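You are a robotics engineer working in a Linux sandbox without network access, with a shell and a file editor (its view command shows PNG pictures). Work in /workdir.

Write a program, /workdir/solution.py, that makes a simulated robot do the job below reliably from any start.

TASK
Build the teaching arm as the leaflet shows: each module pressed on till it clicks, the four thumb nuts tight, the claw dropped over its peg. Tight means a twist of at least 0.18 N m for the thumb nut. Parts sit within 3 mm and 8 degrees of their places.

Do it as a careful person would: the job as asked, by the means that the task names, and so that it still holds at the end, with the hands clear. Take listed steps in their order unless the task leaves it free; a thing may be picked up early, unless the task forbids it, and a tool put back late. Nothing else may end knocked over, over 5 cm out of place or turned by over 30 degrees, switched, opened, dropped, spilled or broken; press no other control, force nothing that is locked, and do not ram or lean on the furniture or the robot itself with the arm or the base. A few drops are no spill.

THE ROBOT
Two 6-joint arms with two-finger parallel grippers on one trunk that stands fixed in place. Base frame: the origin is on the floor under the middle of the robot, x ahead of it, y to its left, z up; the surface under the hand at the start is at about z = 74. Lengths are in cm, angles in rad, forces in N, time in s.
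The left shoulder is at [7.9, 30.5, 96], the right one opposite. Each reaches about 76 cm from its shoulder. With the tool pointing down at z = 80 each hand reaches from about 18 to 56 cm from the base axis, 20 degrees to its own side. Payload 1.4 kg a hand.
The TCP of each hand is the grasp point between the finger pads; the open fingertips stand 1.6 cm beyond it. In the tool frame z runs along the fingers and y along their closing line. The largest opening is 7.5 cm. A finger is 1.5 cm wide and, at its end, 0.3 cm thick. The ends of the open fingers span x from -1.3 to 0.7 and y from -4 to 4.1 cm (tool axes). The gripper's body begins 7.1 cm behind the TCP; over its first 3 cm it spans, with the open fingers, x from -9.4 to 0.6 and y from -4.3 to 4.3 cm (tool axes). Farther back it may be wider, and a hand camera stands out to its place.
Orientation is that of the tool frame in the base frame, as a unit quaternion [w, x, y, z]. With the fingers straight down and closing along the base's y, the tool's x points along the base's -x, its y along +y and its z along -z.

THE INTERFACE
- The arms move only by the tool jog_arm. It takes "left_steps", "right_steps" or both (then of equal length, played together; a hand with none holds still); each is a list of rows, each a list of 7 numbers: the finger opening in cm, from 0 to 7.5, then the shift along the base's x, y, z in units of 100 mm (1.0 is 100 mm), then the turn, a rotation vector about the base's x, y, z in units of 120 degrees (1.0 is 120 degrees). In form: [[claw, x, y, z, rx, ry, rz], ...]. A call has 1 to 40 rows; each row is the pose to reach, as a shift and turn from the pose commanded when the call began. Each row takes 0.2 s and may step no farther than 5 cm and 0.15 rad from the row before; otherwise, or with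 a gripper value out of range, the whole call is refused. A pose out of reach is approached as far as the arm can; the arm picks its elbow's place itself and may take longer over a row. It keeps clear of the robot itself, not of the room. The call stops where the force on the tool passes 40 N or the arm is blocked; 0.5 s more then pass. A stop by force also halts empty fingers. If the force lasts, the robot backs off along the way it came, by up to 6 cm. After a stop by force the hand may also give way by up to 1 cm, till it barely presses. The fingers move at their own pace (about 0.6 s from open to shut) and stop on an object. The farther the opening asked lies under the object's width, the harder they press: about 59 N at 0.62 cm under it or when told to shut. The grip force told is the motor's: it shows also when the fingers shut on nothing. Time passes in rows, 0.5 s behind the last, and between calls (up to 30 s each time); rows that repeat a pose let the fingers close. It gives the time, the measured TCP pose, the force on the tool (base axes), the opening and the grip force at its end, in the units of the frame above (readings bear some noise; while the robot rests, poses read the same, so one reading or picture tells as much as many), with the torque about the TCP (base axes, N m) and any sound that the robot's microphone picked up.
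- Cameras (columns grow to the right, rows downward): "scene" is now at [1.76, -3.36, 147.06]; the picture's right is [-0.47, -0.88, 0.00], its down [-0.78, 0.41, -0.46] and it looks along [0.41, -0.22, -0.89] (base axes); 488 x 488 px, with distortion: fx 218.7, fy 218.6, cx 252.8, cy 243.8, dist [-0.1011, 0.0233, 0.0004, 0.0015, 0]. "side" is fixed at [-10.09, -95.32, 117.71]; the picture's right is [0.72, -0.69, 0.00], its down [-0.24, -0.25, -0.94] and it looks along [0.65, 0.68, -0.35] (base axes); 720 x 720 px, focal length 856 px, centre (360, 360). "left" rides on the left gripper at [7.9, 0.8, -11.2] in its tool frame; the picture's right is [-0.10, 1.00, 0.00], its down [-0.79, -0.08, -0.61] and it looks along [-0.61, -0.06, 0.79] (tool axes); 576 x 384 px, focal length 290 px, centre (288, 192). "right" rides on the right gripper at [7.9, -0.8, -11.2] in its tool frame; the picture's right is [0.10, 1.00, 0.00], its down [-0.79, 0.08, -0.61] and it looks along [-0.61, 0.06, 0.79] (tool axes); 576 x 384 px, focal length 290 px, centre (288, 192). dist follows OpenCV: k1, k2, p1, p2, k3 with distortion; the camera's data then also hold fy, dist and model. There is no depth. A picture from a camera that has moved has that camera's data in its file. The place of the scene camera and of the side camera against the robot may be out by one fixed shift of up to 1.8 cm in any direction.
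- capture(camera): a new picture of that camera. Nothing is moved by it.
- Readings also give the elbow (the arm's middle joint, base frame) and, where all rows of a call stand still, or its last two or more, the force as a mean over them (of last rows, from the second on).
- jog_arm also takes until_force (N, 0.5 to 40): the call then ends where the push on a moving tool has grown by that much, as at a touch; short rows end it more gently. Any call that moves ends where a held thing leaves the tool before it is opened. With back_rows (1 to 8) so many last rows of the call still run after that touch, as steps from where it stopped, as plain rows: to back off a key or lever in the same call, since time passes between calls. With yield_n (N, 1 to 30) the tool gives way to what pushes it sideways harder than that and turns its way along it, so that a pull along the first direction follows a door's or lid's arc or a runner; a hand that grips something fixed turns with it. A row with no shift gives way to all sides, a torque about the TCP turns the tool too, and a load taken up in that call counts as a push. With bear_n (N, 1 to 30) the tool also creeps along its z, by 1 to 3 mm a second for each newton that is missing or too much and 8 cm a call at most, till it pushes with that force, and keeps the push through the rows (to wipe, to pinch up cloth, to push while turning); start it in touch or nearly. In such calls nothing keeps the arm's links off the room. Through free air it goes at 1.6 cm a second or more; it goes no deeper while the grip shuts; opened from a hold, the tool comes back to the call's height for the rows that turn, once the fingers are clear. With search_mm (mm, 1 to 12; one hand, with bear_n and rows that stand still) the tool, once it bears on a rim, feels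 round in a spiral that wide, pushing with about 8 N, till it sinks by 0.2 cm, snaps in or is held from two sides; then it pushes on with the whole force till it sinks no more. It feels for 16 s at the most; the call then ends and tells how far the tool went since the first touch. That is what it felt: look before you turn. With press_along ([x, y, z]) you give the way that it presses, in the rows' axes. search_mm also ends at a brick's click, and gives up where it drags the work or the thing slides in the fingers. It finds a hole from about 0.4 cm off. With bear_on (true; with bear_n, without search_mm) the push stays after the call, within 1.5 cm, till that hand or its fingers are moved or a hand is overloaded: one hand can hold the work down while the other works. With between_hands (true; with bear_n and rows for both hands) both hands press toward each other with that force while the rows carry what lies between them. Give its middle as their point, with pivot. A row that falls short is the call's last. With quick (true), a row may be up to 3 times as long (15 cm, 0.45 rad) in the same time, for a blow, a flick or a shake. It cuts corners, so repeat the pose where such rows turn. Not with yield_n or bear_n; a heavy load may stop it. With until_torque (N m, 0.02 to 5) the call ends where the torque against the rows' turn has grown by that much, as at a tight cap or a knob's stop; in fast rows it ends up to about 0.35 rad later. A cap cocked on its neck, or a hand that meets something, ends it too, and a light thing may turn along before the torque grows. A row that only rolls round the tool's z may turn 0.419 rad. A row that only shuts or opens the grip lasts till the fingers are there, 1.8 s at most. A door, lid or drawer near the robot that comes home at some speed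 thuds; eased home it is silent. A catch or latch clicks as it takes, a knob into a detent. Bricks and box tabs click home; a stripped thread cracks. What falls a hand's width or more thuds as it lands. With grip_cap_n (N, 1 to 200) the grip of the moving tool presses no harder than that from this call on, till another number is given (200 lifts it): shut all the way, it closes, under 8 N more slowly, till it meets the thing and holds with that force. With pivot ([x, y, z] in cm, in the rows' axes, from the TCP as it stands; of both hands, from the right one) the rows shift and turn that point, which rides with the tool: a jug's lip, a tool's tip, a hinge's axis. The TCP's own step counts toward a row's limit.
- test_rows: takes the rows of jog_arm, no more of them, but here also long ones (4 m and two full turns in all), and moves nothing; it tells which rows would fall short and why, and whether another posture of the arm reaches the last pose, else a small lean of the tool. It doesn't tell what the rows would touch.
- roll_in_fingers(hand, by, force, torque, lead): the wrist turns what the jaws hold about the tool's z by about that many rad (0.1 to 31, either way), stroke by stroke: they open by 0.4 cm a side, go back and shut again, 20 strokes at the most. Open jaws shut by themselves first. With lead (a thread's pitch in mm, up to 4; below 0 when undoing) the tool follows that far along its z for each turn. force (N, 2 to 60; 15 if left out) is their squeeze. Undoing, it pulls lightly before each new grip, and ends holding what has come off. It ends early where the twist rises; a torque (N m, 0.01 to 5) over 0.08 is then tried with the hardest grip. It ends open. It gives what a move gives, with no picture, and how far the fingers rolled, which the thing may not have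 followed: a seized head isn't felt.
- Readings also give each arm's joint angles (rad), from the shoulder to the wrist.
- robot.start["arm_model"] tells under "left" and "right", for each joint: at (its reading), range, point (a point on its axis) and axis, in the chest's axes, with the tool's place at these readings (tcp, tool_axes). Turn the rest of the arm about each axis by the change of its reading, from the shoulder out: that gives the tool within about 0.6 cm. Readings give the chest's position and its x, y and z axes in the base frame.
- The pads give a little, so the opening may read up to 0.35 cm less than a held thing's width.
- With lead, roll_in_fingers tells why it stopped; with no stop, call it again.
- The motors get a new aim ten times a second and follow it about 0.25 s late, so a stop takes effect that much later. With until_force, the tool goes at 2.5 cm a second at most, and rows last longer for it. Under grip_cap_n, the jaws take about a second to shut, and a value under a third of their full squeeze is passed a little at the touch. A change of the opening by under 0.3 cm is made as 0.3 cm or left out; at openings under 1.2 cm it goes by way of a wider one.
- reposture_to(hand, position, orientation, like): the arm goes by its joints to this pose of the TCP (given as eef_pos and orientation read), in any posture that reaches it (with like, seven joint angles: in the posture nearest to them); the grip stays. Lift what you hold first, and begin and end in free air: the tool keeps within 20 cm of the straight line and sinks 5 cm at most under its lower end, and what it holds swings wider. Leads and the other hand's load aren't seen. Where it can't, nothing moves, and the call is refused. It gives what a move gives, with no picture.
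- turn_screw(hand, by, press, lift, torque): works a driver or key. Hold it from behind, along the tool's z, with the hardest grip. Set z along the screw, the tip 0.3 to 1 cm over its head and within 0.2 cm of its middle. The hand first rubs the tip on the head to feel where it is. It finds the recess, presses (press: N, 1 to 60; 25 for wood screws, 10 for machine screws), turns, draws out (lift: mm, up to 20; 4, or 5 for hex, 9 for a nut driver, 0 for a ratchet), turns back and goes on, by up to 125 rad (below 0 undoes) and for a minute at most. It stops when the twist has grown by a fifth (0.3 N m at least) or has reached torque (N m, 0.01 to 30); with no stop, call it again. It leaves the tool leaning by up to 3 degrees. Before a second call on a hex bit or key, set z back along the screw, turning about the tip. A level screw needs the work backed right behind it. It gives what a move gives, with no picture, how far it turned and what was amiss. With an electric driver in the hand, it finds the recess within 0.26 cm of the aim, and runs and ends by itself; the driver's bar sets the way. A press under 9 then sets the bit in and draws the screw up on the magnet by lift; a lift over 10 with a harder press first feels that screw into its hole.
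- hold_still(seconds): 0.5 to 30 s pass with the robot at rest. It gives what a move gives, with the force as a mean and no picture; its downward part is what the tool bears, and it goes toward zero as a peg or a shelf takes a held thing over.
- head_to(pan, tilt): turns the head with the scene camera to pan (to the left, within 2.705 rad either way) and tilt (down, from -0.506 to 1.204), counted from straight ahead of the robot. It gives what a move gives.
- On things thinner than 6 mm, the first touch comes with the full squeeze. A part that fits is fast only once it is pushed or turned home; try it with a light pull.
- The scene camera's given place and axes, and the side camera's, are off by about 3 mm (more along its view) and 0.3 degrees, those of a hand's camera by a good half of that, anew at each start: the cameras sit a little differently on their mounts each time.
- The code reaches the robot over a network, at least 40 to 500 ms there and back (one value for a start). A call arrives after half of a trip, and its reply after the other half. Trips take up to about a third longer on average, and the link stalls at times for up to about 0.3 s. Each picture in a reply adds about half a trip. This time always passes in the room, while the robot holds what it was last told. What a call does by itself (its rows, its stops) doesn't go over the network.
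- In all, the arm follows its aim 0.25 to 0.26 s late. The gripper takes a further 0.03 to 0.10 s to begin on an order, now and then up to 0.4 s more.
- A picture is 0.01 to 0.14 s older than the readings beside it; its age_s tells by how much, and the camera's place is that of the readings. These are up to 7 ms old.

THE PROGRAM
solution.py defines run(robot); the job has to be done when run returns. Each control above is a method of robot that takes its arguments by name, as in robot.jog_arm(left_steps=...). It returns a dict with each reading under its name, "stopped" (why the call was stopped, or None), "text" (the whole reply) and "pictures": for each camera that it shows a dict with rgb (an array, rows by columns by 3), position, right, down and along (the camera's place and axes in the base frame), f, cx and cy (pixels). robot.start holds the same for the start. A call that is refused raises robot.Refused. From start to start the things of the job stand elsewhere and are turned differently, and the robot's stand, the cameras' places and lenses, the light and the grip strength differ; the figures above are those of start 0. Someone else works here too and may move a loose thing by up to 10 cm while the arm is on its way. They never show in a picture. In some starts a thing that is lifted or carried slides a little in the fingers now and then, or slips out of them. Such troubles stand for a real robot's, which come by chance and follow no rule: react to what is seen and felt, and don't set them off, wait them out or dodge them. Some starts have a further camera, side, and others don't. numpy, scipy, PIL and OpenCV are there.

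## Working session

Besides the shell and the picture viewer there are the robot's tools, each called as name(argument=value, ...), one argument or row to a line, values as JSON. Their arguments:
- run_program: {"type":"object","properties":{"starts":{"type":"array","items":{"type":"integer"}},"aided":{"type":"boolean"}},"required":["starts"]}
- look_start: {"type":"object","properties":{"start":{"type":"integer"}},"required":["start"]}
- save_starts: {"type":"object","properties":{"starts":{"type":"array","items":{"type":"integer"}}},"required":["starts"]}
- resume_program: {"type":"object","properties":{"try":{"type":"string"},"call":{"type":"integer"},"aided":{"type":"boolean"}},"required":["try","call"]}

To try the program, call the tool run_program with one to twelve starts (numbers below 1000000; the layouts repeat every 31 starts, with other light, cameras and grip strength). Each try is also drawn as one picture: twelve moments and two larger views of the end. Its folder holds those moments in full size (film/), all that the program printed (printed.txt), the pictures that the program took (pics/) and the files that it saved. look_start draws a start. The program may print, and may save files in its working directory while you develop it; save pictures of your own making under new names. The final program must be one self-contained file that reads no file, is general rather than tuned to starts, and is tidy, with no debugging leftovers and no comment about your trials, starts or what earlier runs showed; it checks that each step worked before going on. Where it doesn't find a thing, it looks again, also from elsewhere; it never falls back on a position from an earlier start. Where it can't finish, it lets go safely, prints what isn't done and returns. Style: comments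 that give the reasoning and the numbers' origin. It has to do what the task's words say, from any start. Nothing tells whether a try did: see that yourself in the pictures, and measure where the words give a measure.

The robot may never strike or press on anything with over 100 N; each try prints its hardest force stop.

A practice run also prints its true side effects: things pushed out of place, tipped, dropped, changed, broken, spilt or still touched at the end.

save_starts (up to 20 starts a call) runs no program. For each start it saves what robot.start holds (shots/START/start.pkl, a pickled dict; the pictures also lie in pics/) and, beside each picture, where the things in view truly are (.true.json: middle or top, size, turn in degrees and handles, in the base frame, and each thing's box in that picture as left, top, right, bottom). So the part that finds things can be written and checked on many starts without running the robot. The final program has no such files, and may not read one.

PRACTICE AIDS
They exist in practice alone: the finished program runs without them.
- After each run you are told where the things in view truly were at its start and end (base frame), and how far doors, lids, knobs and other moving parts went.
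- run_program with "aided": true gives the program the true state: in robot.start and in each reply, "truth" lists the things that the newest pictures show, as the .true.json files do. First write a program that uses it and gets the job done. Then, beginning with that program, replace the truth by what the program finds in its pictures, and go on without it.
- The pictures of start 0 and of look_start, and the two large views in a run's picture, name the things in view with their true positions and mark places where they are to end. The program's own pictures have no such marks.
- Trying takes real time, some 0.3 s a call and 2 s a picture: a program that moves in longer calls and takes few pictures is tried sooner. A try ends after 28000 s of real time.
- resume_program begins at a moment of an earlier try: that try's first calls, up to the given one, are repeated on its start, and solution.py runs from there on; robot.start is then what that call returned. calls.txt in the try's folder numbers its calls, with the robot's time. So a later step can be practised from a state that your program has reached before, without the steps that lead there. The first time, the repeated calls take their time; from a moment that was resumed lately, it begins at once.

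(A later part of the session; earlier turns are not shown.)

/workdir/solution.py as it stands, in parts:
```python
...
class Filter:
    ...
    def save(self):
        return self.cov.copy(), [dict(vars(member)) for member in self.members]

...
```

run_program(
  starts=[352,360,361,362,363,364,365,366,367,368,369,370],
)

```text
start 352: the program ran to its end; ended at 1474 s after 668 calls; force stops 0; side effects: none; picture: runs/044_start352/film.png
truly, at the start (base frame, cm): arm base middle [48.8, -27.8, 77.2], turned -85.0 degrees; battery pack middle [43.7, -46.8, 74.9], turned -59.0 degrees; spacer middle [45.1, 16.8, 76.7], turned -68.0 degrees; spacer middle [46.9, 12.2, 76.7], turned -68.0 degrees; spacer middle [48.8, 7.5, 76.7], turned -68.0 degrees; spacer middle [50.6, 2.9, 76.7], turned -68.0 degrees; deck plate middle [60.8, -1.4, 75.7], turned -89.0 degrees; claw middle [62.1, -61.6, 75.1], turned -96.0 degrees; control board middle [34.2, -53.4, 75.2], turned -118.0 degrees; radio module middle [58.0, -52.8, 75.0], turned -65.0 degrees; base servo middle [33.9, -20.6, 76.6], turned -78.0 degrees; thumb nut middle [39.9, 14.8, 75.4], turned -68.0 degrees; thumb nut middle [41.7, 10.1, 75.4], turned -68.0 degrees; thumb nut middle [43.6, 5.5, 75.4], turned -68.0 degrees; thumb nut middle [45.4, 0.8, 75.4], turned -68.0 degrees; turret disc middle [54.3, -44.1, 75.1], turned -93.0 degrees
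truly, at the end (base frame, cm): arm base middle [48.5, -27.7, 77.2], turned -87.0 degrees; battery pack middle [45.1, -34.7, 76.3], turned -87.0 degrees; spacer middle [44.9, -28.3, 77.3], turned -117.0 degrees; spacer middle [44.5, -19.2, 77.3], turned -102.0 degrees; spacer middle [52.2, -27.9, 77.3], turned -103.0 degrees; spacer middle [51.7, -18.9, 77.3], turned -103.0 degrees; deck plate middle [48.3, -23.5, 79.5], turned -87.0 degrees; claw middle [48.8, -33.4, 94.7], turned -88.0 degrees; control board middle [51.8, -34.4, 76.6], turned -87.0 degrees; radio module middle [51.9, -35.8, 78.1], turned -87.0 degrees; base servo middle [48.4, -23.6, 78.1], turned -87.0 degrees; thumb nut middle [45.0, -28.2, 80.4], turned -145.0 degrees; thumb nut middle [44.6, -19.2, 80.4], turned -97.0 degrees; thumb nut middle [52.2, -27.9, 80.4], turned -113.0 degrees; thumb nut middle [51.7, -18.9, 80.4], turned -97.0 degrees; turret disc middle [48.4, -23.6, 81.0], turned -88.0 degrees
battery: it lies elsewhere than thought
The teaching arm is built.

start 360: the program ran to its end; ended at 1417 s after 770 calls; force stops 0; side effects: none; picture: runs/044_start360/film.png
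truly, at the start (base frame, cm): arm base middle [50.2, 0.5, 77.2], turned -93.0 degrees; battery pack middle [37.6, -10.2, 74.9], turned -64.0 degrees; spacer middle [44.8, 38.4, 76.7], turned -81.0 degrees; spacer middle [45.6, 33.5, 76.7], turned -81.0 degrees; spacer middle [46.4, 28.5, 76.7], turned -81.0 degrees; spacer middle [47.2, 23.6, 76.7], turned -81.0 degrees; deck plate middle [60.8, 23.0, 75.7], turned -89.0 degrees; claw middle [64.3, -33.9, 75.1], turned -111.0 degrees; control board middle [37.6, -19.7, 75.2], turned -100.0 degrees; radio module middle [45.9, -29.2, 75.0], turned -89.0 degrees; base servo middle [35.0, 12.9, 76.6], turned -50.0 degrees; thumb nut middle [39.3, 37.5, 75.4], turned -81.0 degrees; thumb nut middle [40.1, 32.6, 75.4], turned -81.0 degrees; thumb nut middle [40.9, 27.6, 75.4], turned -81.0 degrees; thumb nut middle [41.7, 22.7, 75.4], turned -81.0 degrees; turret disc middle [52.0, -18.2, 75.1], turned -65.0 degrees
truly, at the end (base frame, cm): arm base middle [50.2, 0.7, 77.2], turned -94.0 degrees; battery pack middle [46.0, -5.9, 76.3], turned -94.0 degrees; spacer middle [46.6, 0.6, 77.3], turned -123.0 degrees; spacer middle [47.2, 9.6, 77.3], turned -110.0 degrees; spacer middle [53.8, 0.2, 77.3], turned -108.0 degrees; spacer middle [54.4, 9.1, 77.3], turned -94.0 degrees; deck plate middle [50.5, 4.8, 79.5], turned -93.0 degrees; claw middle [49.8, -4.9, 94.7], turned -94.0 degrees; control board middle [52.8, -6.3, 76.6], turned -93.0 degrees; radio module middle [52.7, -7.7, 78.1], turned -94.0 degrees; base servo middle [50.5, 4.9, 78.1], turned -94.0 degrees; thumb nut middle [46.6, 0.6, 80.4], turned -117.0 degrees; thumb nut middle [47.1, 9.6, 80.4], turned -117.0 degrees; thumb nut middle [53.8, 0.2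, 80.4], turned -115.0 degrees; thumb nut middle [54.3, 9.1, 80.4], turned -99.0 degrees; turret disc middle [50.5, 4.9, 81.0], turned -93.0 degrees
The teaching arm is built.

start 361: the program ran to its end; ended at 1358 s after 802 calls; force stops 0; side effects: none; picture: runs/044_start361/film.png
truly, at the start (base frame, cm): arm base middle [51.9, -4.7, 77.2], turned -82.0 degrees; battery pack middle [41.8, -27.1, 74.9], turned -90.0 degrees; spacer middle [48.1, 37.2, 76.7], turned -76.0 degrees; spacer middle [49.3, 32.4, 76.7], turned -76.0 degrees; spacer middle [50.5, 27.5, 76.7], turned -76.0 degrees; spacer middle [51.6, 22.6, 76.7], turned -76.0 degrees; deck plate middle [62.8, 16.1, 75.7], turned -90.0 degrees; claw middle [64.7, -39.3, 75.1], turned -88.0 degrees; control board middle [43.8, -37.1, 75.2], turned -124.0 degrees; radio module middle [55.5, -36.6, 75.0], turned -66.0 degrees; base servo middle [51.9, 12.0, 76.6], turned -95.0 degrees; thumb nut middle [42.7, 35.9, 75.4], turned -76.0 degrees; thumb nut middle [43.8, 31.0, 75.4], turned -76.0 degrees; thumb nut middle [45.0, 26.2, 75.4], turned -76.0 degrees; thumb nut middle [46.2, 21.3, 75.4], turned -76.0 degrees; turret disc middle [50.8, -22.4, 75.1], turned -99.0 degrees
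truly, at the end (base frame, cm): arm base middle [51.9, -4.5, 77.2], turned -82.0 degrees; battery pack middle [49.2, -11.8, 76.3], turned -81.0 degrees; spacer middle [48.4, -5.4, 77.3], turned -127.0 degrees; spacer middle [47.1, 3.5, 77.3], turned -130.0 degrees; spacer middle [55.5, -4.3, 77.3], turned -112.0 degrees; spacer middle [54.2, 4.6, 77.3], turned -97.0 degrees; deck plate middle [51.3, -0.3, 79.5], turned -82.0 degrees; claw middle [52.8, -10.1, 94.7], turned -81.0 degrees; control board middle [55.9, -10.8, 76.6], turned -81.0 degrees; radio module middle [56.1, -12.2, 78.1], turned -82.0 degrees; base servo middle [51.3, -0.4, 78.1], turned -82.0 degrees; thumb nut middle [48.4, -5.4, 80.4], turned -132.0 degrees; thumb nut middle [47.1, 3.5, 80.4], turned -104.0 degrees; thumb nut middle [55.5, -4.3, 80.4], turned -104.0 degrees; thumb nut middle [54.2, 4.6, 80.4], turned -75.0 degrees; turret disc middle [51.3, -0.4, 81.0], turned -81.0 degrees
nut 1: stopped in row 8 (left hand): the held thing left the tool; the commanded pose is now the measured one
disc: it lies elsewhere than thought
The teaching arm is built.

start 362: the program ran to its end; ended at 1524 s after 806 calls; force stops 0; side effects: none; picture: runs/044_start362/film.png
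truly, at the start (base frame, cm): arm base middle [51.6, -2.1, 77.2], turned -104.0 degrees; battery pack middle [37.2, -9.2, 74.9], turned -109.0 degrees; spacer middle [56.8, 39.3, 76.7], turned -114.0 degrees; spacer middle [54.8, 34.7, 76.7], turned -114.0 degrees; spacer middle [52.7, 30.1, 76.7], turned -114.0 degrees; spacer middle [50.7, 25.6, 76.7], turned -114.0 degrees; deck plate middle [66.5, 22.0, 75.7], turned -93.0 degrees; claw middle [73.1, -29.5, 75.1], turned -69.0 degrees; control board middle [43.8, -32.2, 75.2], turned -134.0 degrees; radio module middle [50.8, -41.5, 75.0], turned -92.0 degrees; base servo middle [53.2, 16.1, 76.6], turned -109.0 degrees; thumb nut middle [51.7, 41.5, 75.4], turned -114.0 degrees; thumb nut middle [49.6, 37.0, 75.4], turned -114.0 degrees; thumb nut middle [47.6, 32.4, 75.4], turned -114.0 degrees; thumb nut middle [45.6, 27.8, 75.4], turned -114.0 degrees; turret disc middle [54.2, -22.7, 75.1], turned -110.0 degrees
truly, at the end (base frame, cm): arm base middle [51.5, -2.0, 77.2], turned -103.0 degrees; battery pack middle [46.3, -7.7, 76.3], turned -103.0 degrees; spacer middle [47.9, -1.4, 77.3], turned -163.0 degrees; spacer middle [50.0, 7.4, 77.3], turned -148.0 degrees; spacer middle [55.0, -3.1, 77.3], turned -131.0 degrees; spacer middle [57.0, 5.7, 77.3], turned -134.0 degrees; deck plate middle [52.5, 2.1, 79.5], turned -103.0 degrees; claw middle [50.0, -7.4, 94.7], turned -105.0 degrees; control board middle [52.9, -9.3, 76.6], turned -103.0 degrees; radio module middle [52.6, -10.6, 78.1], turned -103.0 degrees; base servo middle [52.5, 2.1, 78.1], turned -103.0 degrees; thumb nut middle [48.0, -1.4, 80.4], turned -154.0 degrees; thumb nut middle [50.0, 7.3, 80.4], turned -138.0 degrees; thumb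 nut middle [55.0, -3.1, 80.4], turned -153.0 degrees; thumb nut middle [57.0, 5.7, 80.4], turned -126.0 degrees; turret disc middle [52.5, 2.1, 81.0], turned -103.0 degrees
battery: stopped in row 4 (right hand): the held thing left the tool; the commanded pose is now the measured one
The teaching arm is built.

start 363: the program ran to its end; ended at 1521 s after 767 calls; force stops 0; side effects: none; picture: runs/044_start363/film.png
truly, at the start (base frame, cm): arm base middle [48.6, 3.4, 77.2], turned -86.0 degrees; battery pack middle [40.1, -15.7, 74.9], turned -95.0 degrees; spacer middle [50.2, 46.3, 76.7], turned -108.0 degrees; spacer middle [48.7, 41.6, 76.7], turned -108.0 degrees; spacer middle [47.1, 36.8, 76.7], turned -108.0 degrees; spacer middle [45.6, 32.0, 76.7], turned -108.0 degrees; deck plate middle [60.0, 26.1, 75.7], turned -90.0 degrees; claw middle [62.3, -30.6, 75.1], turned -61.0 degrees; control board middle [47.0, -23.0, 75.2], turned -84.0 degrees; radio module middle [33.3, -22.4, 75.0], turned -95.0 degrees; base servo middle [34.1, 18.3, 76.6], turned -84.0 degrees; thumb nut middle [44.8, 48.0, 75.4], turned -108.0 degrees; thumb nut middle [43.3, 43.3, 75.4], turned -108.0 degrees; thumb nut middle [41.8, 38.5, 75.4], turned -108.0 degrees; thumb nut middle [40.3, 33.7, 75.4], turned -108.0 degrees; turret disc middle [47.3, -14.7, 75.1], turned -95.0 degrees
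truly, at the end (base frame, cm): arm base middle [48.6, 3.6, 77.2], turned -86.0 degrees; battery pack middle [45.3, -3.4, 76.3], turned -86.0 degrees; spacer middle [45.1, 3.0, 77.3], turned -161.0 degrees; spacer middle [44.4, 12.0, 77.3], turned -146.0 degrees; spacer middle [52.2, 3.5, 77.3], turned -146.0 degrees; spacer middle [51.6, 12.5, 77.3], turned -131.0 degrees; deck plate middle [48.3, 7.8, 79.5], turned -85.0 degrees; claw middle [48.8, -2.0, 94.7], turned -87.0 degrees; control board middle [52.1, -3.0, 76.6], turned -86.0 degrees; radio module middle [52.2, -4.4, 78.1], turned -86.0 degrees; base servo middle [48.3, 7.8, 78.1], turned -86.0 degrees; thumb nut middle [45.0, 3.0, 80.4], turned -170.0 degrees; thumb nut middle [44.4, 12.0, 80.4], turned -138.0 degrees; thumb nut middle [52.2, 3.5, 80.4], turned -152.0 degrees; thumb nut middle [51.6, 12.5, 80.4], turned -135.0 degrees; turret disc middle [48.3, 7.8, 81.0], turned -85.0 degrees
The teaching arm is built.

start 364: the program ran to its end; ended at 1584 s after 822 calls; force stops 0; side effects: none; picture: runs/044_start364/film.png
truly, at the start (base frame, cm): arm base middle [58.3, -4.3, 77.2], turned -92.0 degrees; battery pack middle [43.6, -19.8, 74.9], turned -81.0 degrees; spacer middle [55.6, 35.7, 76.7], turned -94.0 degrees; spacer middle [55.3, 30.7, 76.7], turned -94.0 degrees; spacer middle [54.9, 25.7, 76.7], turned -94.0 degrees; spacer middle [54.5, 20.7, 76.7], turned -94.0 degrees; deck plate middle [71.8, 17.6, 75.7], turned -85.0 degrees; claw middle [65.7, -40.1, 75.1], turned -109.0 degrees; control board middle [41.9, -29.7, 75.2], turned -58.0 degrees; radio module middle [49.8, -44.0, 75.0], turned -79.0 degrees; base servo middle [47.3, 4.5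, 76.6], turned -110.0 degrees; thumb nut middle [50.0, 36.1, 75.4], turned -94.0 degrees; thumb nut middle [49.7, 31.1, 75.4], turned -94.0 degrees; thumb nut middle [49.3, 26.1, 75.4], turned -94.0 degrees; thumb nut middle [49.0, 21.1, 75.4], turned -94.0 degrees; turret disc middle [59.5, -25.7, 75.1], turned -68.0 degrees
truly, at the end (base frame, cm): arm base middle [57.1, -3.4, 77.2], turned -88.0 degrees; battery pack middle [53.6, -10.4, 76.3], turned -88.0 degrees; spacer middle [53.5, -3.9, 77.3], turned -117.0 degrees; spacer middle [53.2, 5.1, 77.3], turned -117.0 degrees; spacer middle [60.7, -3.6, 77.3], turned -118.0 degrees; spacer middle [60.4, 5.4, 77.3], turned -103.0 degrees; deck plate middle [57.0, 0.8, 79.5], turned -88.0 degrees; claw middle [57.5, -9.0, 94.7], turned -86.0 degrees; control board middle [60.4, -10.1, 76.6], turned -88.0 degrees; radio module middle [60.4, -11.5, 78.1], turned -88.0 degrees; base servo middle [57.0, 0.8, 78.1], turned -87.0 degrees; thumb nut middle [53.5, -3.8, 80.4], turned -154.0 degrees; thumb nut middle [53.2, 5.2, 80.4], turned -98.0 degrees; thumb nut middle [60.7, -3.6, 80.4], turned -128.0 degrees; thumb nut middle [60.4, 5.4, 80.4], turned -105.0 degrees; turret disc middle [57.0, 0.8, 81.0], turned -87.0 degrees
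elbow: it lies elsewhere than thought
The teaching arm is built.

start 365: the program ran to its end; ended at 1356 s after 769 calls; force stops 0; side effects: none; picture: runs/044_start365/film.png
truly, at the start (base frame, cm): arm base middle [48.5, -3.2, 77.2], turned -90.0 degrees; battery pack middle [36.9, -19.1, 74.9], turned -55.0 degrees; spacer middle [52.1, 40.0, 76.7], turned -94.0 degrees; spacer middle [51.8, 35.0, 76.7], turned -94.0 degrees; spacer middle [51.5, 30.0, 76.7], turned -94.0 degrees; spacer middle [51.1, 25.0, 76.7], turned -94.0 degrees; deck plate middle [61.2, 22.9, 75.7], turned -88.0 degrees; claw middle [63.1, -32.0, 75.1], turned -83.0 degrees; control board middle [44.6, -21.3, 75.2], turned -91.0 degrees; radio module middle [47.0, -33.3, 75.0], turned -85.0 degrees; base servo middle [35.3, 12.2, 76.6], turned -67.0 degrees; thumb nut middle [46.6, 40.3, 75.4], turned -94.0 degrees; thumb nut middle [46.2, 35.3, 75.4], turned -94.0 degrees; thumb nut middle [45.9, 30.4, 75.4], turned -94.0 degrees; thumb nut middle [45.6, 25.4, 75.4], turned -94.0 degrees; turret disc middle [54.6, -19.8, 75.1], turned -116.0 degrees
truly, at the end (base frame, cm): arm base middle [48.6, -3.1, 77.2], turned -90.0 degrees; battery pack middle [44.8, -9.8, 76.3], turned -90.0 degrees; spacer middle [45.0, -3.4, 77.3], turned -150.0 degrees; spacer middle [45.0, 5.6, 77.3], turned -136.0 degrees; spacer middle [52.2, -3.4, 77.3], turned -120.0 degrees; spacer middle [52.2, 5.6, 77.3], turned -120.0 degrees; deck plate middle [48.6, 1.2, 79.5], turned -90.0 degrees; claw middle [48.7, -8.7, 94.7], turned -89.0 degrees; control board middle [51.6, -9.9, 76.6], turned -90.0 degrees; radio module middle [51.6, -11.3, 78.1], turned -90.0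 degrees; base servo middle [48.6, 1.1, 78.1], turned -90.0 degrees; thumb nut middle [45.0, -3.4, 80.4], turned -146.0 degrees; thumb nut middle [45.0, 5.6, 80.4], turned -142.0 degrees; thumb nut middle [52.2, -3.4, 80.4], turned -127.0 degrees; thumb nut middle [52.2, 5.6, 80.4], turned -114.0 degrees; turret disc middle [48.6, 1.1, 81.0], turned -91.0 degrees
head: the head is not where it was
The teaching arm is built.

start 366: the program ran to its end; ended at 1451 s after 768 calls; force stops 0; side effects: none; picture: runs/044_start366/film.png
truly, at the start (base frame, cm): arm base middle [53.1, -5.6, 77.2], turned -93.0 degrees; battery pack middle [38.4, -15.4, 74.9], turned -98.0 degrees; spacer middle [46.1, 35.3, 76.7], turned -81.0 degrees; spacer middle [46.9, 30.4, 76.7], turned -81.0 degrees; spacer middle [47.7, 25.5, 76.7], turned -81.0 degrees; spacer middle [48.5, 20.5, 76.7], turned -81.0 degrees; deck plate middle [60.2, 16.2, 75.7], turned -86.0 degrees; claw middle [71.7, -35.7, 75.1], turned -79.0 degrees; control board middle [35.1, -33.7, 75.2], turned -61.0 degrees; radio module middle [42.6, -37.9, 75.0], turned -125.0 degrees; base servo middle [42.7, 10.6, 76.6], turned -112.0 degrees; thumb nut middle [40.6, 34.5, 75.4], turned -81.0 degrees; thumb nut middle [41.4, 29.5, 75.4], turned -81.0 degrees; thumb nut middle [42.1, 24.6, 75.4], turned -81.0 degrees; thumb nut middle [42.9, 19.6, 75.4], turned -81.0 degrees; turret disc middle [49.0, -22.0, 75.1], turned -78.0 degrees
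truly, at the end (base frame, cm): arm base middle [53.1, -5.4, 77.2], turned -93.0 degrees; battery pack middle [49.0, -12.0, 76.3], turned -93.0 degrees; spacer middle [49.5, -5.5, 77.3], turned -122.0 degrees; spacer middle [50.0, 3.4, 77.3], turned -107.0 degrees; spacer middle [56.7, -5.9, 77.3], turned -108.0 degrees; spacer middle [57.2, 3.1, 77.3], turned -109.0 degrees; deck plate middle [53.4, -1.3, 79.5], turned -93.0 degrees; claw middle [52.7, -11.1, 94.7], turned -94.0 degrees; control board middle [55.7, -12.4, 76.6], turned -93.0 degrees; radio module middle [55.7, -13.8, 78.1], turned -93.0 degrees; base servo middle [53.3, -1.2, 78.1], turned -93.0 degrees; thumb nut middle [49.5, -5.5, 80.4], turned -152.0 degrees; thumb nut middle [49.9, 3.4, 80.4], turned -99.0 degrees; thumb nut middle [56.7, -5.9, 80.4], turned -99.0 degrees; thumb nut middle [57.1, 3.1, 80.4], turned -81.0 degrees; turret disc middle [53.3, -1.2, 81.0], turned -92.0 degrees
disc: it lies elsewhere than thought
The teaching arm is built.

start 367: the program ran to its end; ended at 1301 s after 746 calls; force stops 0; side effects: none; picture: runs/044_start367/film.png
truly, at the start (base frame, cm): arm base middle [52.0, -6.3, 77.2], turned -84.0 degrees; battery pack middle [39.9, -26.8, 74.9], turned -69.0 degrees; spacer middle [47.7, 34.3, 76.7], turned -94.0 degrees; spacer middle [47.3, 29.3, 76.7], turned -94.0 degrees; spacer middle [46.9, 24.3, 76.7], turned -94.0 degrees; spacer middle [46.5, 19.4, 76.7], turned -94.0 degrees; deck plate middle [58.2, 15.5, 75.7], turned -103.0 degrees; claw middle [72.5, -35.1, 75.1], turned -128.0 degrees; control board middle [46.0, -29.2, 75.2], turned -90.0 degrees; radio module middle [47.3, -39.8, 75.0], turned -91.0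 degrees; base servo middle [48.3, 12.0, 76.6], turned -82.0 degrees; thumb nut middle [42.1, 34.7, 75.4], turned -94.0 degrees; thumb nut middle [41.7, 29.8, 75.4], turned -94.0 degrees; thumb nut middle [41.3, 24.8, 75.4], turned -94.0 degrees; thumb nut middle [40.9, 19.8, 75.4], turned -94.0 degrees; turret disc middle [53.0, -26.1, 75.1], turned -114.0 degrees
truly, at the end (base frame, cm): arm base middle [52.0, -6.1, 77.2], turned -84.0 degrees; battery pack middle [48.9, -13.2, 76.3], turned -84.0 degrees; spacer middle [48.5, -6.8, 77.3], turned -129.0 degrees; spacer middle [47.5, 2.2, 77.3], turned -129.0 degrees; spacer middle [55.6, -6.0, 77.3], turned -128.0 degrees; spacer middle [54.6, 2.9, 77.3], turned -80.0 degrees; deck plate middle [51.5, -1.9, 79.5], turned -84.0 degrees; claw middle [52.5, -11.7, 94.7], turned -84.0 degrees; control board middle [55.7, -12.5, 76.6], turned -84.0 degrees; radio module middle [55.8, -13.9, 78.1], turned -84.0 degrees; base servo middle [51.5, -1.9, 78.1], turned -84.0 degrees; thumb nut middle [48.4, -6.8, 80.4], turned -152.0 degrees; thumb nut middle [47.5, 2.2, 80.4], turned -124.0 degrees; thumb nut middle [55.6, -6.0, 80.4], turned -120.0 degrees; thumb nut middle [54.6, 2.9, 80.4], turned -107.0 degrees; turret disc middle [51.5, -1.9, 81.0], turned -84.0 degrees
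The teaching arm is built.

start 368: the program ran to its end; ended at 1191 s after 674 calls; force stops 0; side effects: none; picture: runs/044_start368/film.png
truly, at the start (base frame, cm): arm base middle [50.9, 4.4, 77.2], turned -88.0 degrees; battery pack middle [43.9, -14.9, 74.9], turned -79.0 degrees; spacer middle [49.0, 43.7, 76.7], turned -94.0 degrees; spacer middle [48.7, 38.7, 76.7], turned -94.0 degrees; spacer middle [48.3, 33.7, 76.7], turned -94.0 degrees; spacer middle [48.0, 28.8, 76.7], turned -94.0 degrees; deck plate middle [58.0, 28.0, 75.7], turned -89.0 degrees; claw middle [65.8, -29.8, 75.1], turned -95.0 degrees; control board middle [33.2, -17.0, 75.2], turned -95.0 degrees; radio module middle [35.3, -25.3, 75.0], turned -109.0 degrees; base servo middle [36.7, 11.5, 76.6], turned -84.0 degrees; thumb nut middle [43.4, 44.1, 75.4], turned -94.0 degrees; thumb nut middle [43.1, 39.1, 75.4], turned -94.0 degrees; thumb nut middle [42.8, 34.1, 75.4], turned -94.0 degrees; thumb nut middle [42.4, 29.1, 75.4], turned -94.0 degrees; turret disc middle [56.4, -14.0, 75.1], turned -111.0 degrees
truly, at the end (base frame, cm): arm base middle [51.0, 4.6, 77.2], turned -88.0 degrees; battery pack middle [47.5, -2.4, 76.3], turned -88.0 degrees; spacer middle [47.4, 4.1, 77.3], turned -132.0 degrees; spacer middle [47.0, 13.1, 77.3], turned -133.0 degrees; spacer middle [54.6, 4.5, 77.3], turned -133.0 degrees; spacer middle [54.2, 13.4, 77.3], turned -102.0 degrees; deck plate middle [50.8, 8.8, 79.5], turned -88.0 degrees; claw middle [51.0, -1.1, 94.7], turned -89.0 degrees; control board middle [54.3, -2.1, 76.6], turned -87.0 degrees; radio module middle [54.3, -3.5, 78.1], turned -88.0 degrees; base servo middle [50.8, 8.8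, 78.1], turned -88.0 degrees; thumb nut middle [47.4, 4.1, 80.4], turned -155.0 degrees; thumb nut middle [47.0, 13.1, 80.4], turned -124.0 degrees; thumb nut middle [54.6, 4.4, 80.4], turned -121.0 degrees; thumb nut middle [54.2, 13.4, 80.4], turned -111.0 degrees; turret disc middle [50.8, 8.8, 81.0], turned -88.0 degrees
The teaching arm is built.

start 369: the program ran to its end; ended at 1378 s after 727 calls; force stops 0; side effects: none; picture: runs/044_start369/film.png
truly, at the start (base frame, cm): arm base middle [54.0, -5.5, 77.2], turned -74.0 degrees; battery pack middle [41.6, -25.9, 74.9], turned -64.0 degrees; spacer middle [49.4, 35.1, 76.7], turned -80.0 degrees; spacer middle [50.3, 30.2, 76.7], turned -80.0 degrees; spacer middle [51.1, 25.2, 76.7], turned -80.0 degrees; spacer middle [51.9, 20.3, 76.7], turned -80.0 degrees; deck plate middle [63.7, 18.0, 75.7], turned -75.0 degrees; claw middle [59.3, -38.4, 75.1], turned -91.0 degrees; control board middle [43.7, -37.8, 75.2], turned -96.0 degrees; radio module middle [44.1, -45.9, 75.0], turned -86.0 degrees; base servo middle [42.6, 12.3, 76.6], turned -78.0 degrees; thumb nut middle [43.9, 34.1, 75.4], turned -80.0 degrees; thumb nut middle [44.7, 29.2, 75.4], turned -80.0 degrees; thumb nut middle [45.6, 24.3, 75.4], turned -80.0 degrees; thumb nut middle [46.4, 19.4, 75.4], turned -80.0 degrees; turret disc middle [56.1, -22.9, 75.1], turned -90.0 degrees
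truly, at the end (base frame, cm): arm base middle [54.0, -5.4, 77.2], turned -74.0 degrees; battery pack middle [52.2, -13.0, 76.3], turned -74.0 degrees; spacer middle [50.6, -6.7, 77.3], turned -134.0 degrees; spacer middle [48.1, 2.0, 77.3], turned -104.0 degrees; spacer middle [57.5, -4.7, 77.3], turned -104.0 degrees; spacer middle [55.1, 3.9, 77.3], turned -104.0 degrees; deck plate middle [52.8, -1.4, 79.5], turned -74.0 degrees; claw middle [55.7, -10.8, 94.7], turned -73.0 degrees; control board middle [58.8, -11.1, 76.6], turned -74.0 degrees; radio module middle [59.1, -12.4, 78.1], turned -75.0 degrees; base servo middle [52.8, -1.3, 78.1], turned -74.0 degrees; thumb nut middle [50.6, -6.7, 80.4], turned -127.0 degrees; thumb nut middle [48.1, 2.0, 80.4], turned -111.0 degrees; thumb nut middle [57.5, -4.7, 80.4], turned -110.0 degrees; thumb nut middle [55.0, 4.0, 80.4], turned -80.0 degrees; turret disc middle [52.8, -1.3, 81.0], turned -73.0 degrees
radio: it lies elsewhere than thought
The teaching arm is built.

start 370: the program ran to its end; ended at 1255 s after 723 calls; force stops 0; side effects: none; picture: runs/044_start370/film.png
truly, at the start (base frame, cm): arm base middle [48.6, -5.5, 77.2], turned -91.0 degrees; battery pack middle [41.3, -21.8, 74.9], turned -94.0 degrees; spacer middle [47.1, 37.6, 76.7], turned -78.0 degrees; spacer middle [48.1, 32.7, 76.7], turned -78.0 degrees; spacer middle [49.1, 27.8, 76.7], turned -78.0 degrees; spacer middle [50.2, 22.9, 76.7], turned -78.0 degrees; deck plate middle [63.3, 13.4, 75.7], turned -99.0 degrees; claw middle [63.2, -36.3, 75.1], turned -127.0 degrees; control board middle [33.6, -22.2, 75.2], turned -83.0 degrees; radio module middle [36.3, -30.4, 75.0], turned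 -126.0 degrees; base servo middle [50.8, 12.2, 76.6], turned -102.0 degrees; thumb nut middle [41.6, 36.5, 75.4], turned -78.0 degrees; thumb nut middle [42.6, 31.6, 75.4], turned -78.0 degrees; thumb nut middle [43.7, 26.7, 75.4], turned -78.0 degrees; thumb nut middle [44.7, 21.8, 75.4], turned -78.0 degrees; turret disc middle [48.0, -24.9, 75.1], turned -74.0 degrees
truly, at the end (base frame, cm): arm base middle [48.7, -5.4, 77.2], turned -91.0 degrees; battery pack middle [44.8, -12.2, 76.3], turned -91.0 degrees; spacer middle [45.1, -5.7, 77.3], turned -136.0 degrees; spacer middle [45.2, 3.3, 77.3], turned -106.0 degrees; spacer middle [52.3, -5.8, 77.3], turned -121.0 degrees; spacer middle [52.4, 3.2, 77.3], turned -106.0 degrees; deck plate middle [48.7, -1.3, 79.5], turned -91.0 degrees; claw middle [48.7, -11.1, 94.7], turned -90.0 degrees; control board middle [51.5, -12.3, 76.6], turned -91.0 degrees; radio module middle [51.5, -13.7, 78.1], turned -91.0 degrees; base servo middle [48.7, -1.2, 78.1], turned -91.0 degrees; thumb nut middle [45.1, -5.7, 80.4], turned -128.0 degrees; thumb nut middle [45.2, 3.3, 80.4], turned -110.0 degrees; thumb nut middle [52.2, -5.8, 80.4], turned -111.0 degrees; thumb nut middle [52.4, 3.2, 80.4], turned -79.0 degrees; turret disc middle [48.7, -1.2, 81.0], turned -90.0 degrees
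The teaching arm is built.
```

```bash
cd /workdir; cmp solution.py runs/044_start370/solution.py && echo "solution.py is the tried file"; ls runs/044_start364/film; python - <<'E'
from PIL import Image, ImageDraw
import glob,os
S=[352]+list(range(360,371))
W=Image.new('RGB',(4*400,3*400))
for i,s in enumerate(S):
    fs=sorted(glob.glob(f'runs/044_start{s}/pics/*.png'),key=lambda f:int(os.path.basename(f).split('_')[0]))
    im=Image.open(fs[-1]).convert('RGB').rotate(180).crop((128,64,448,384)).resize((400,400),Image.LANCZOS)
    ImageDraw.Draw(im).text((5,5),str(s),fill=(255,255,0))
    W.paste(im,((i%4)*400,(i//4)*400))
W.save('v/ends044.png')
E
```

```text
solution.py is the tried file
00_0s.png
01_54s.png
02_90s.png
03_163s.png
04_260s.png
05_369s.png
06_572s.png
07_748s.png
08_927s.png
09_1143s.png
10_1342s.png
11_1584s.png
```

View /workdir/v/ends044.png

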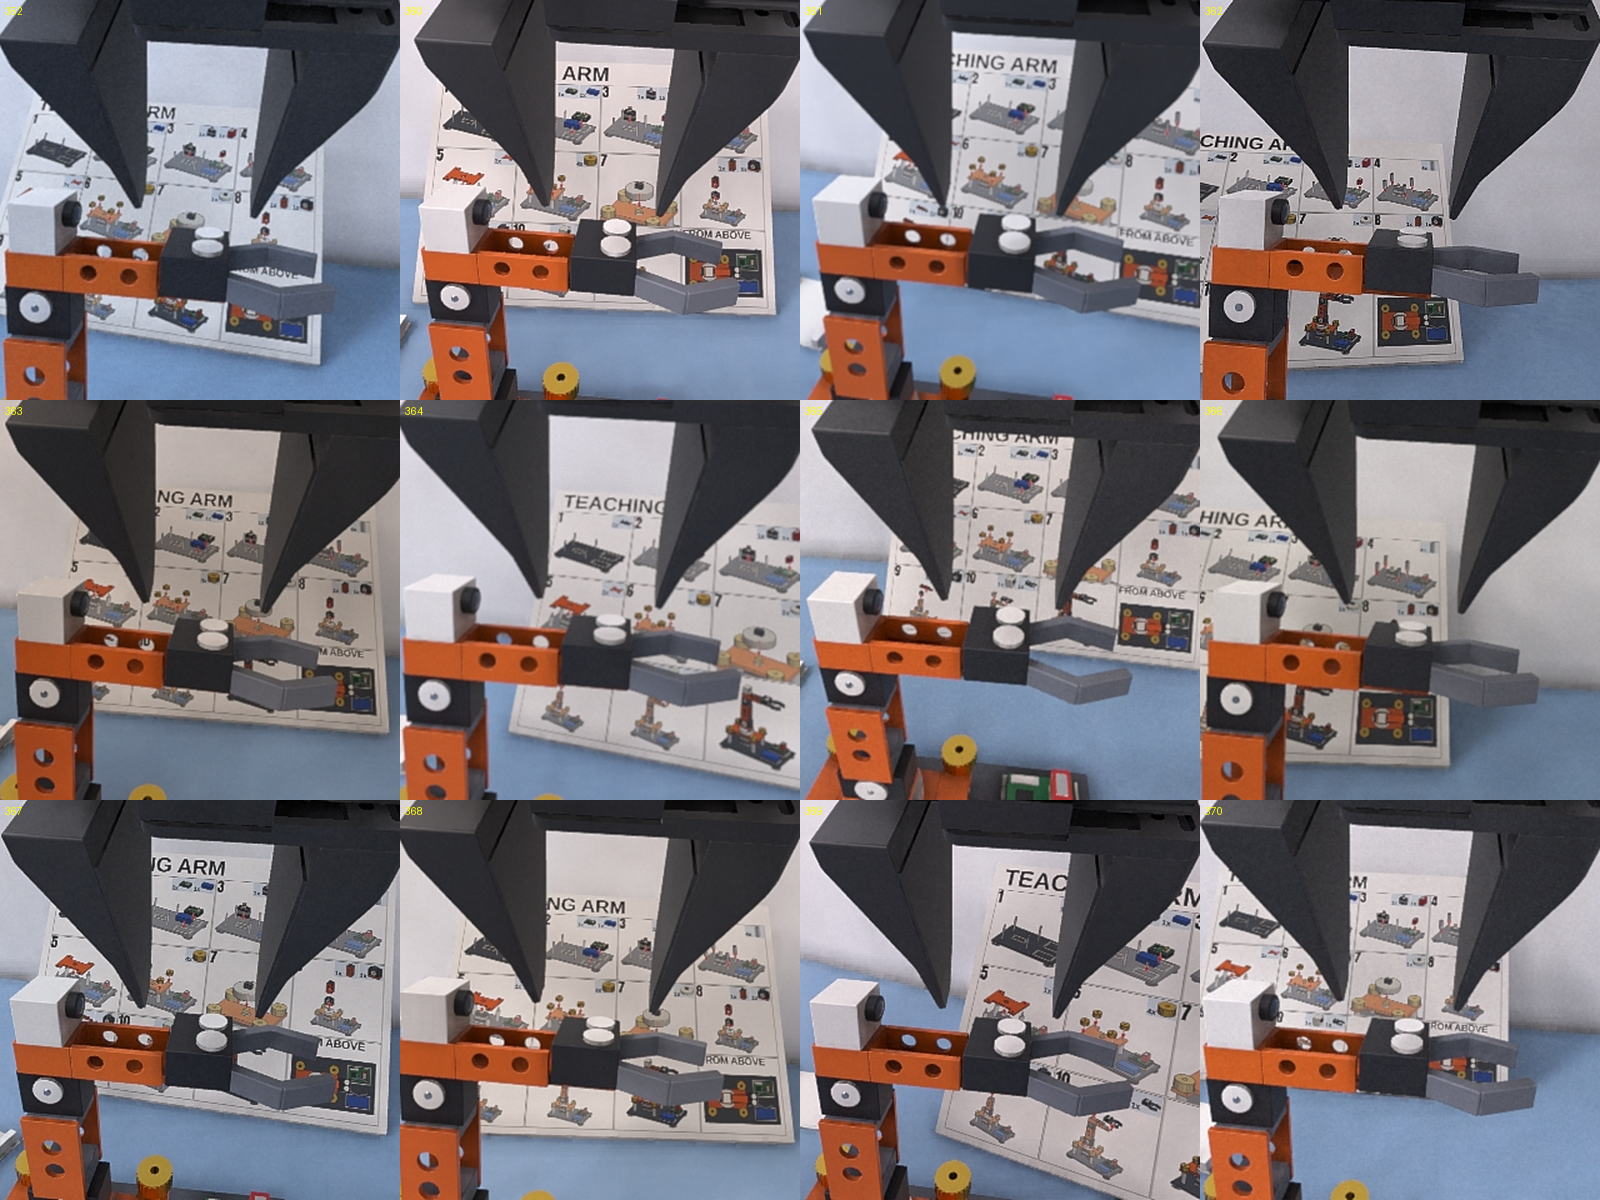

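View /workdir/runs/044_start364/film.png

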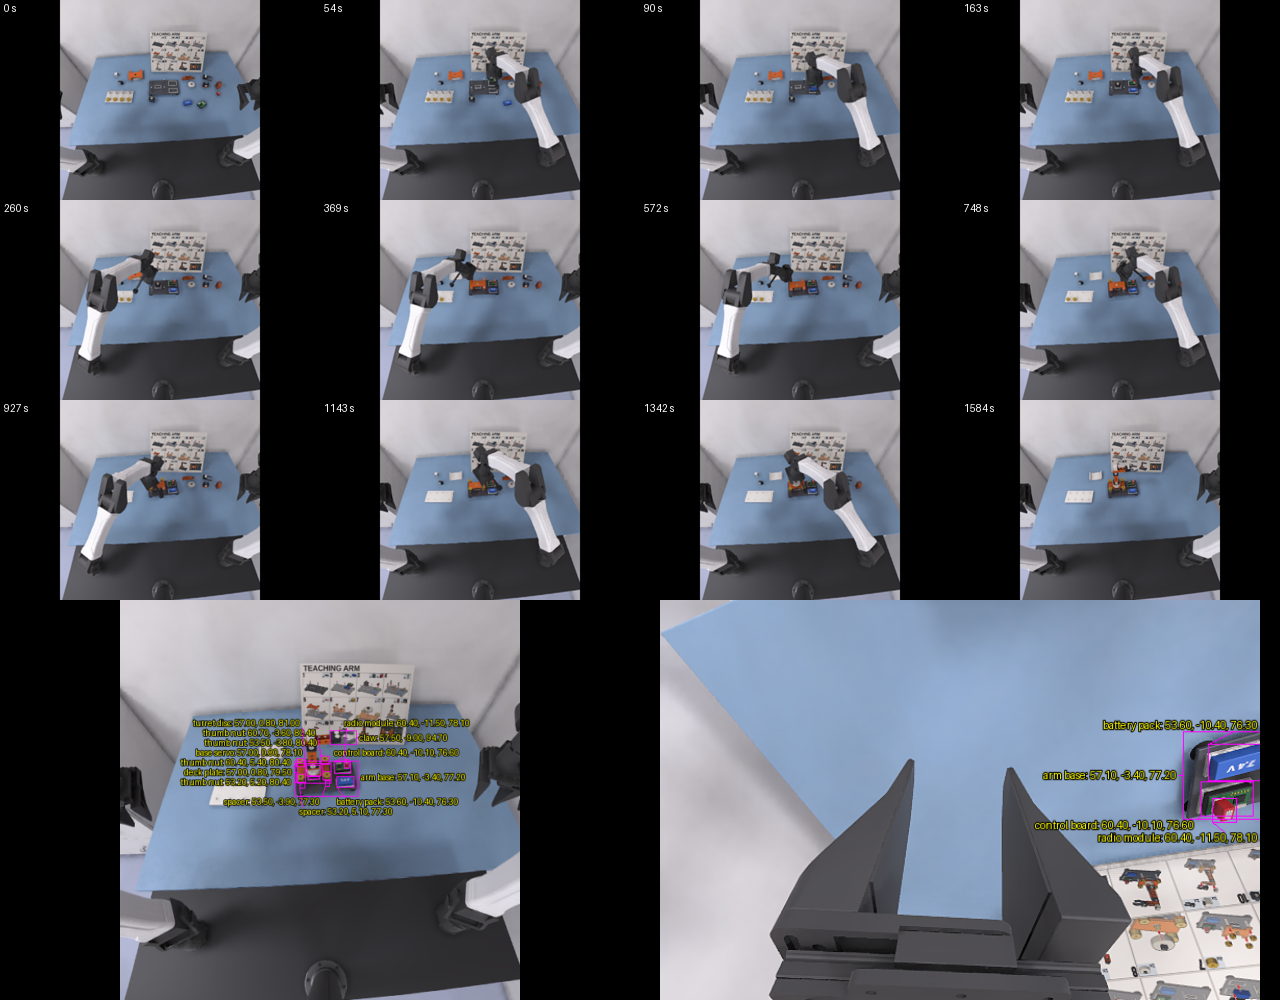

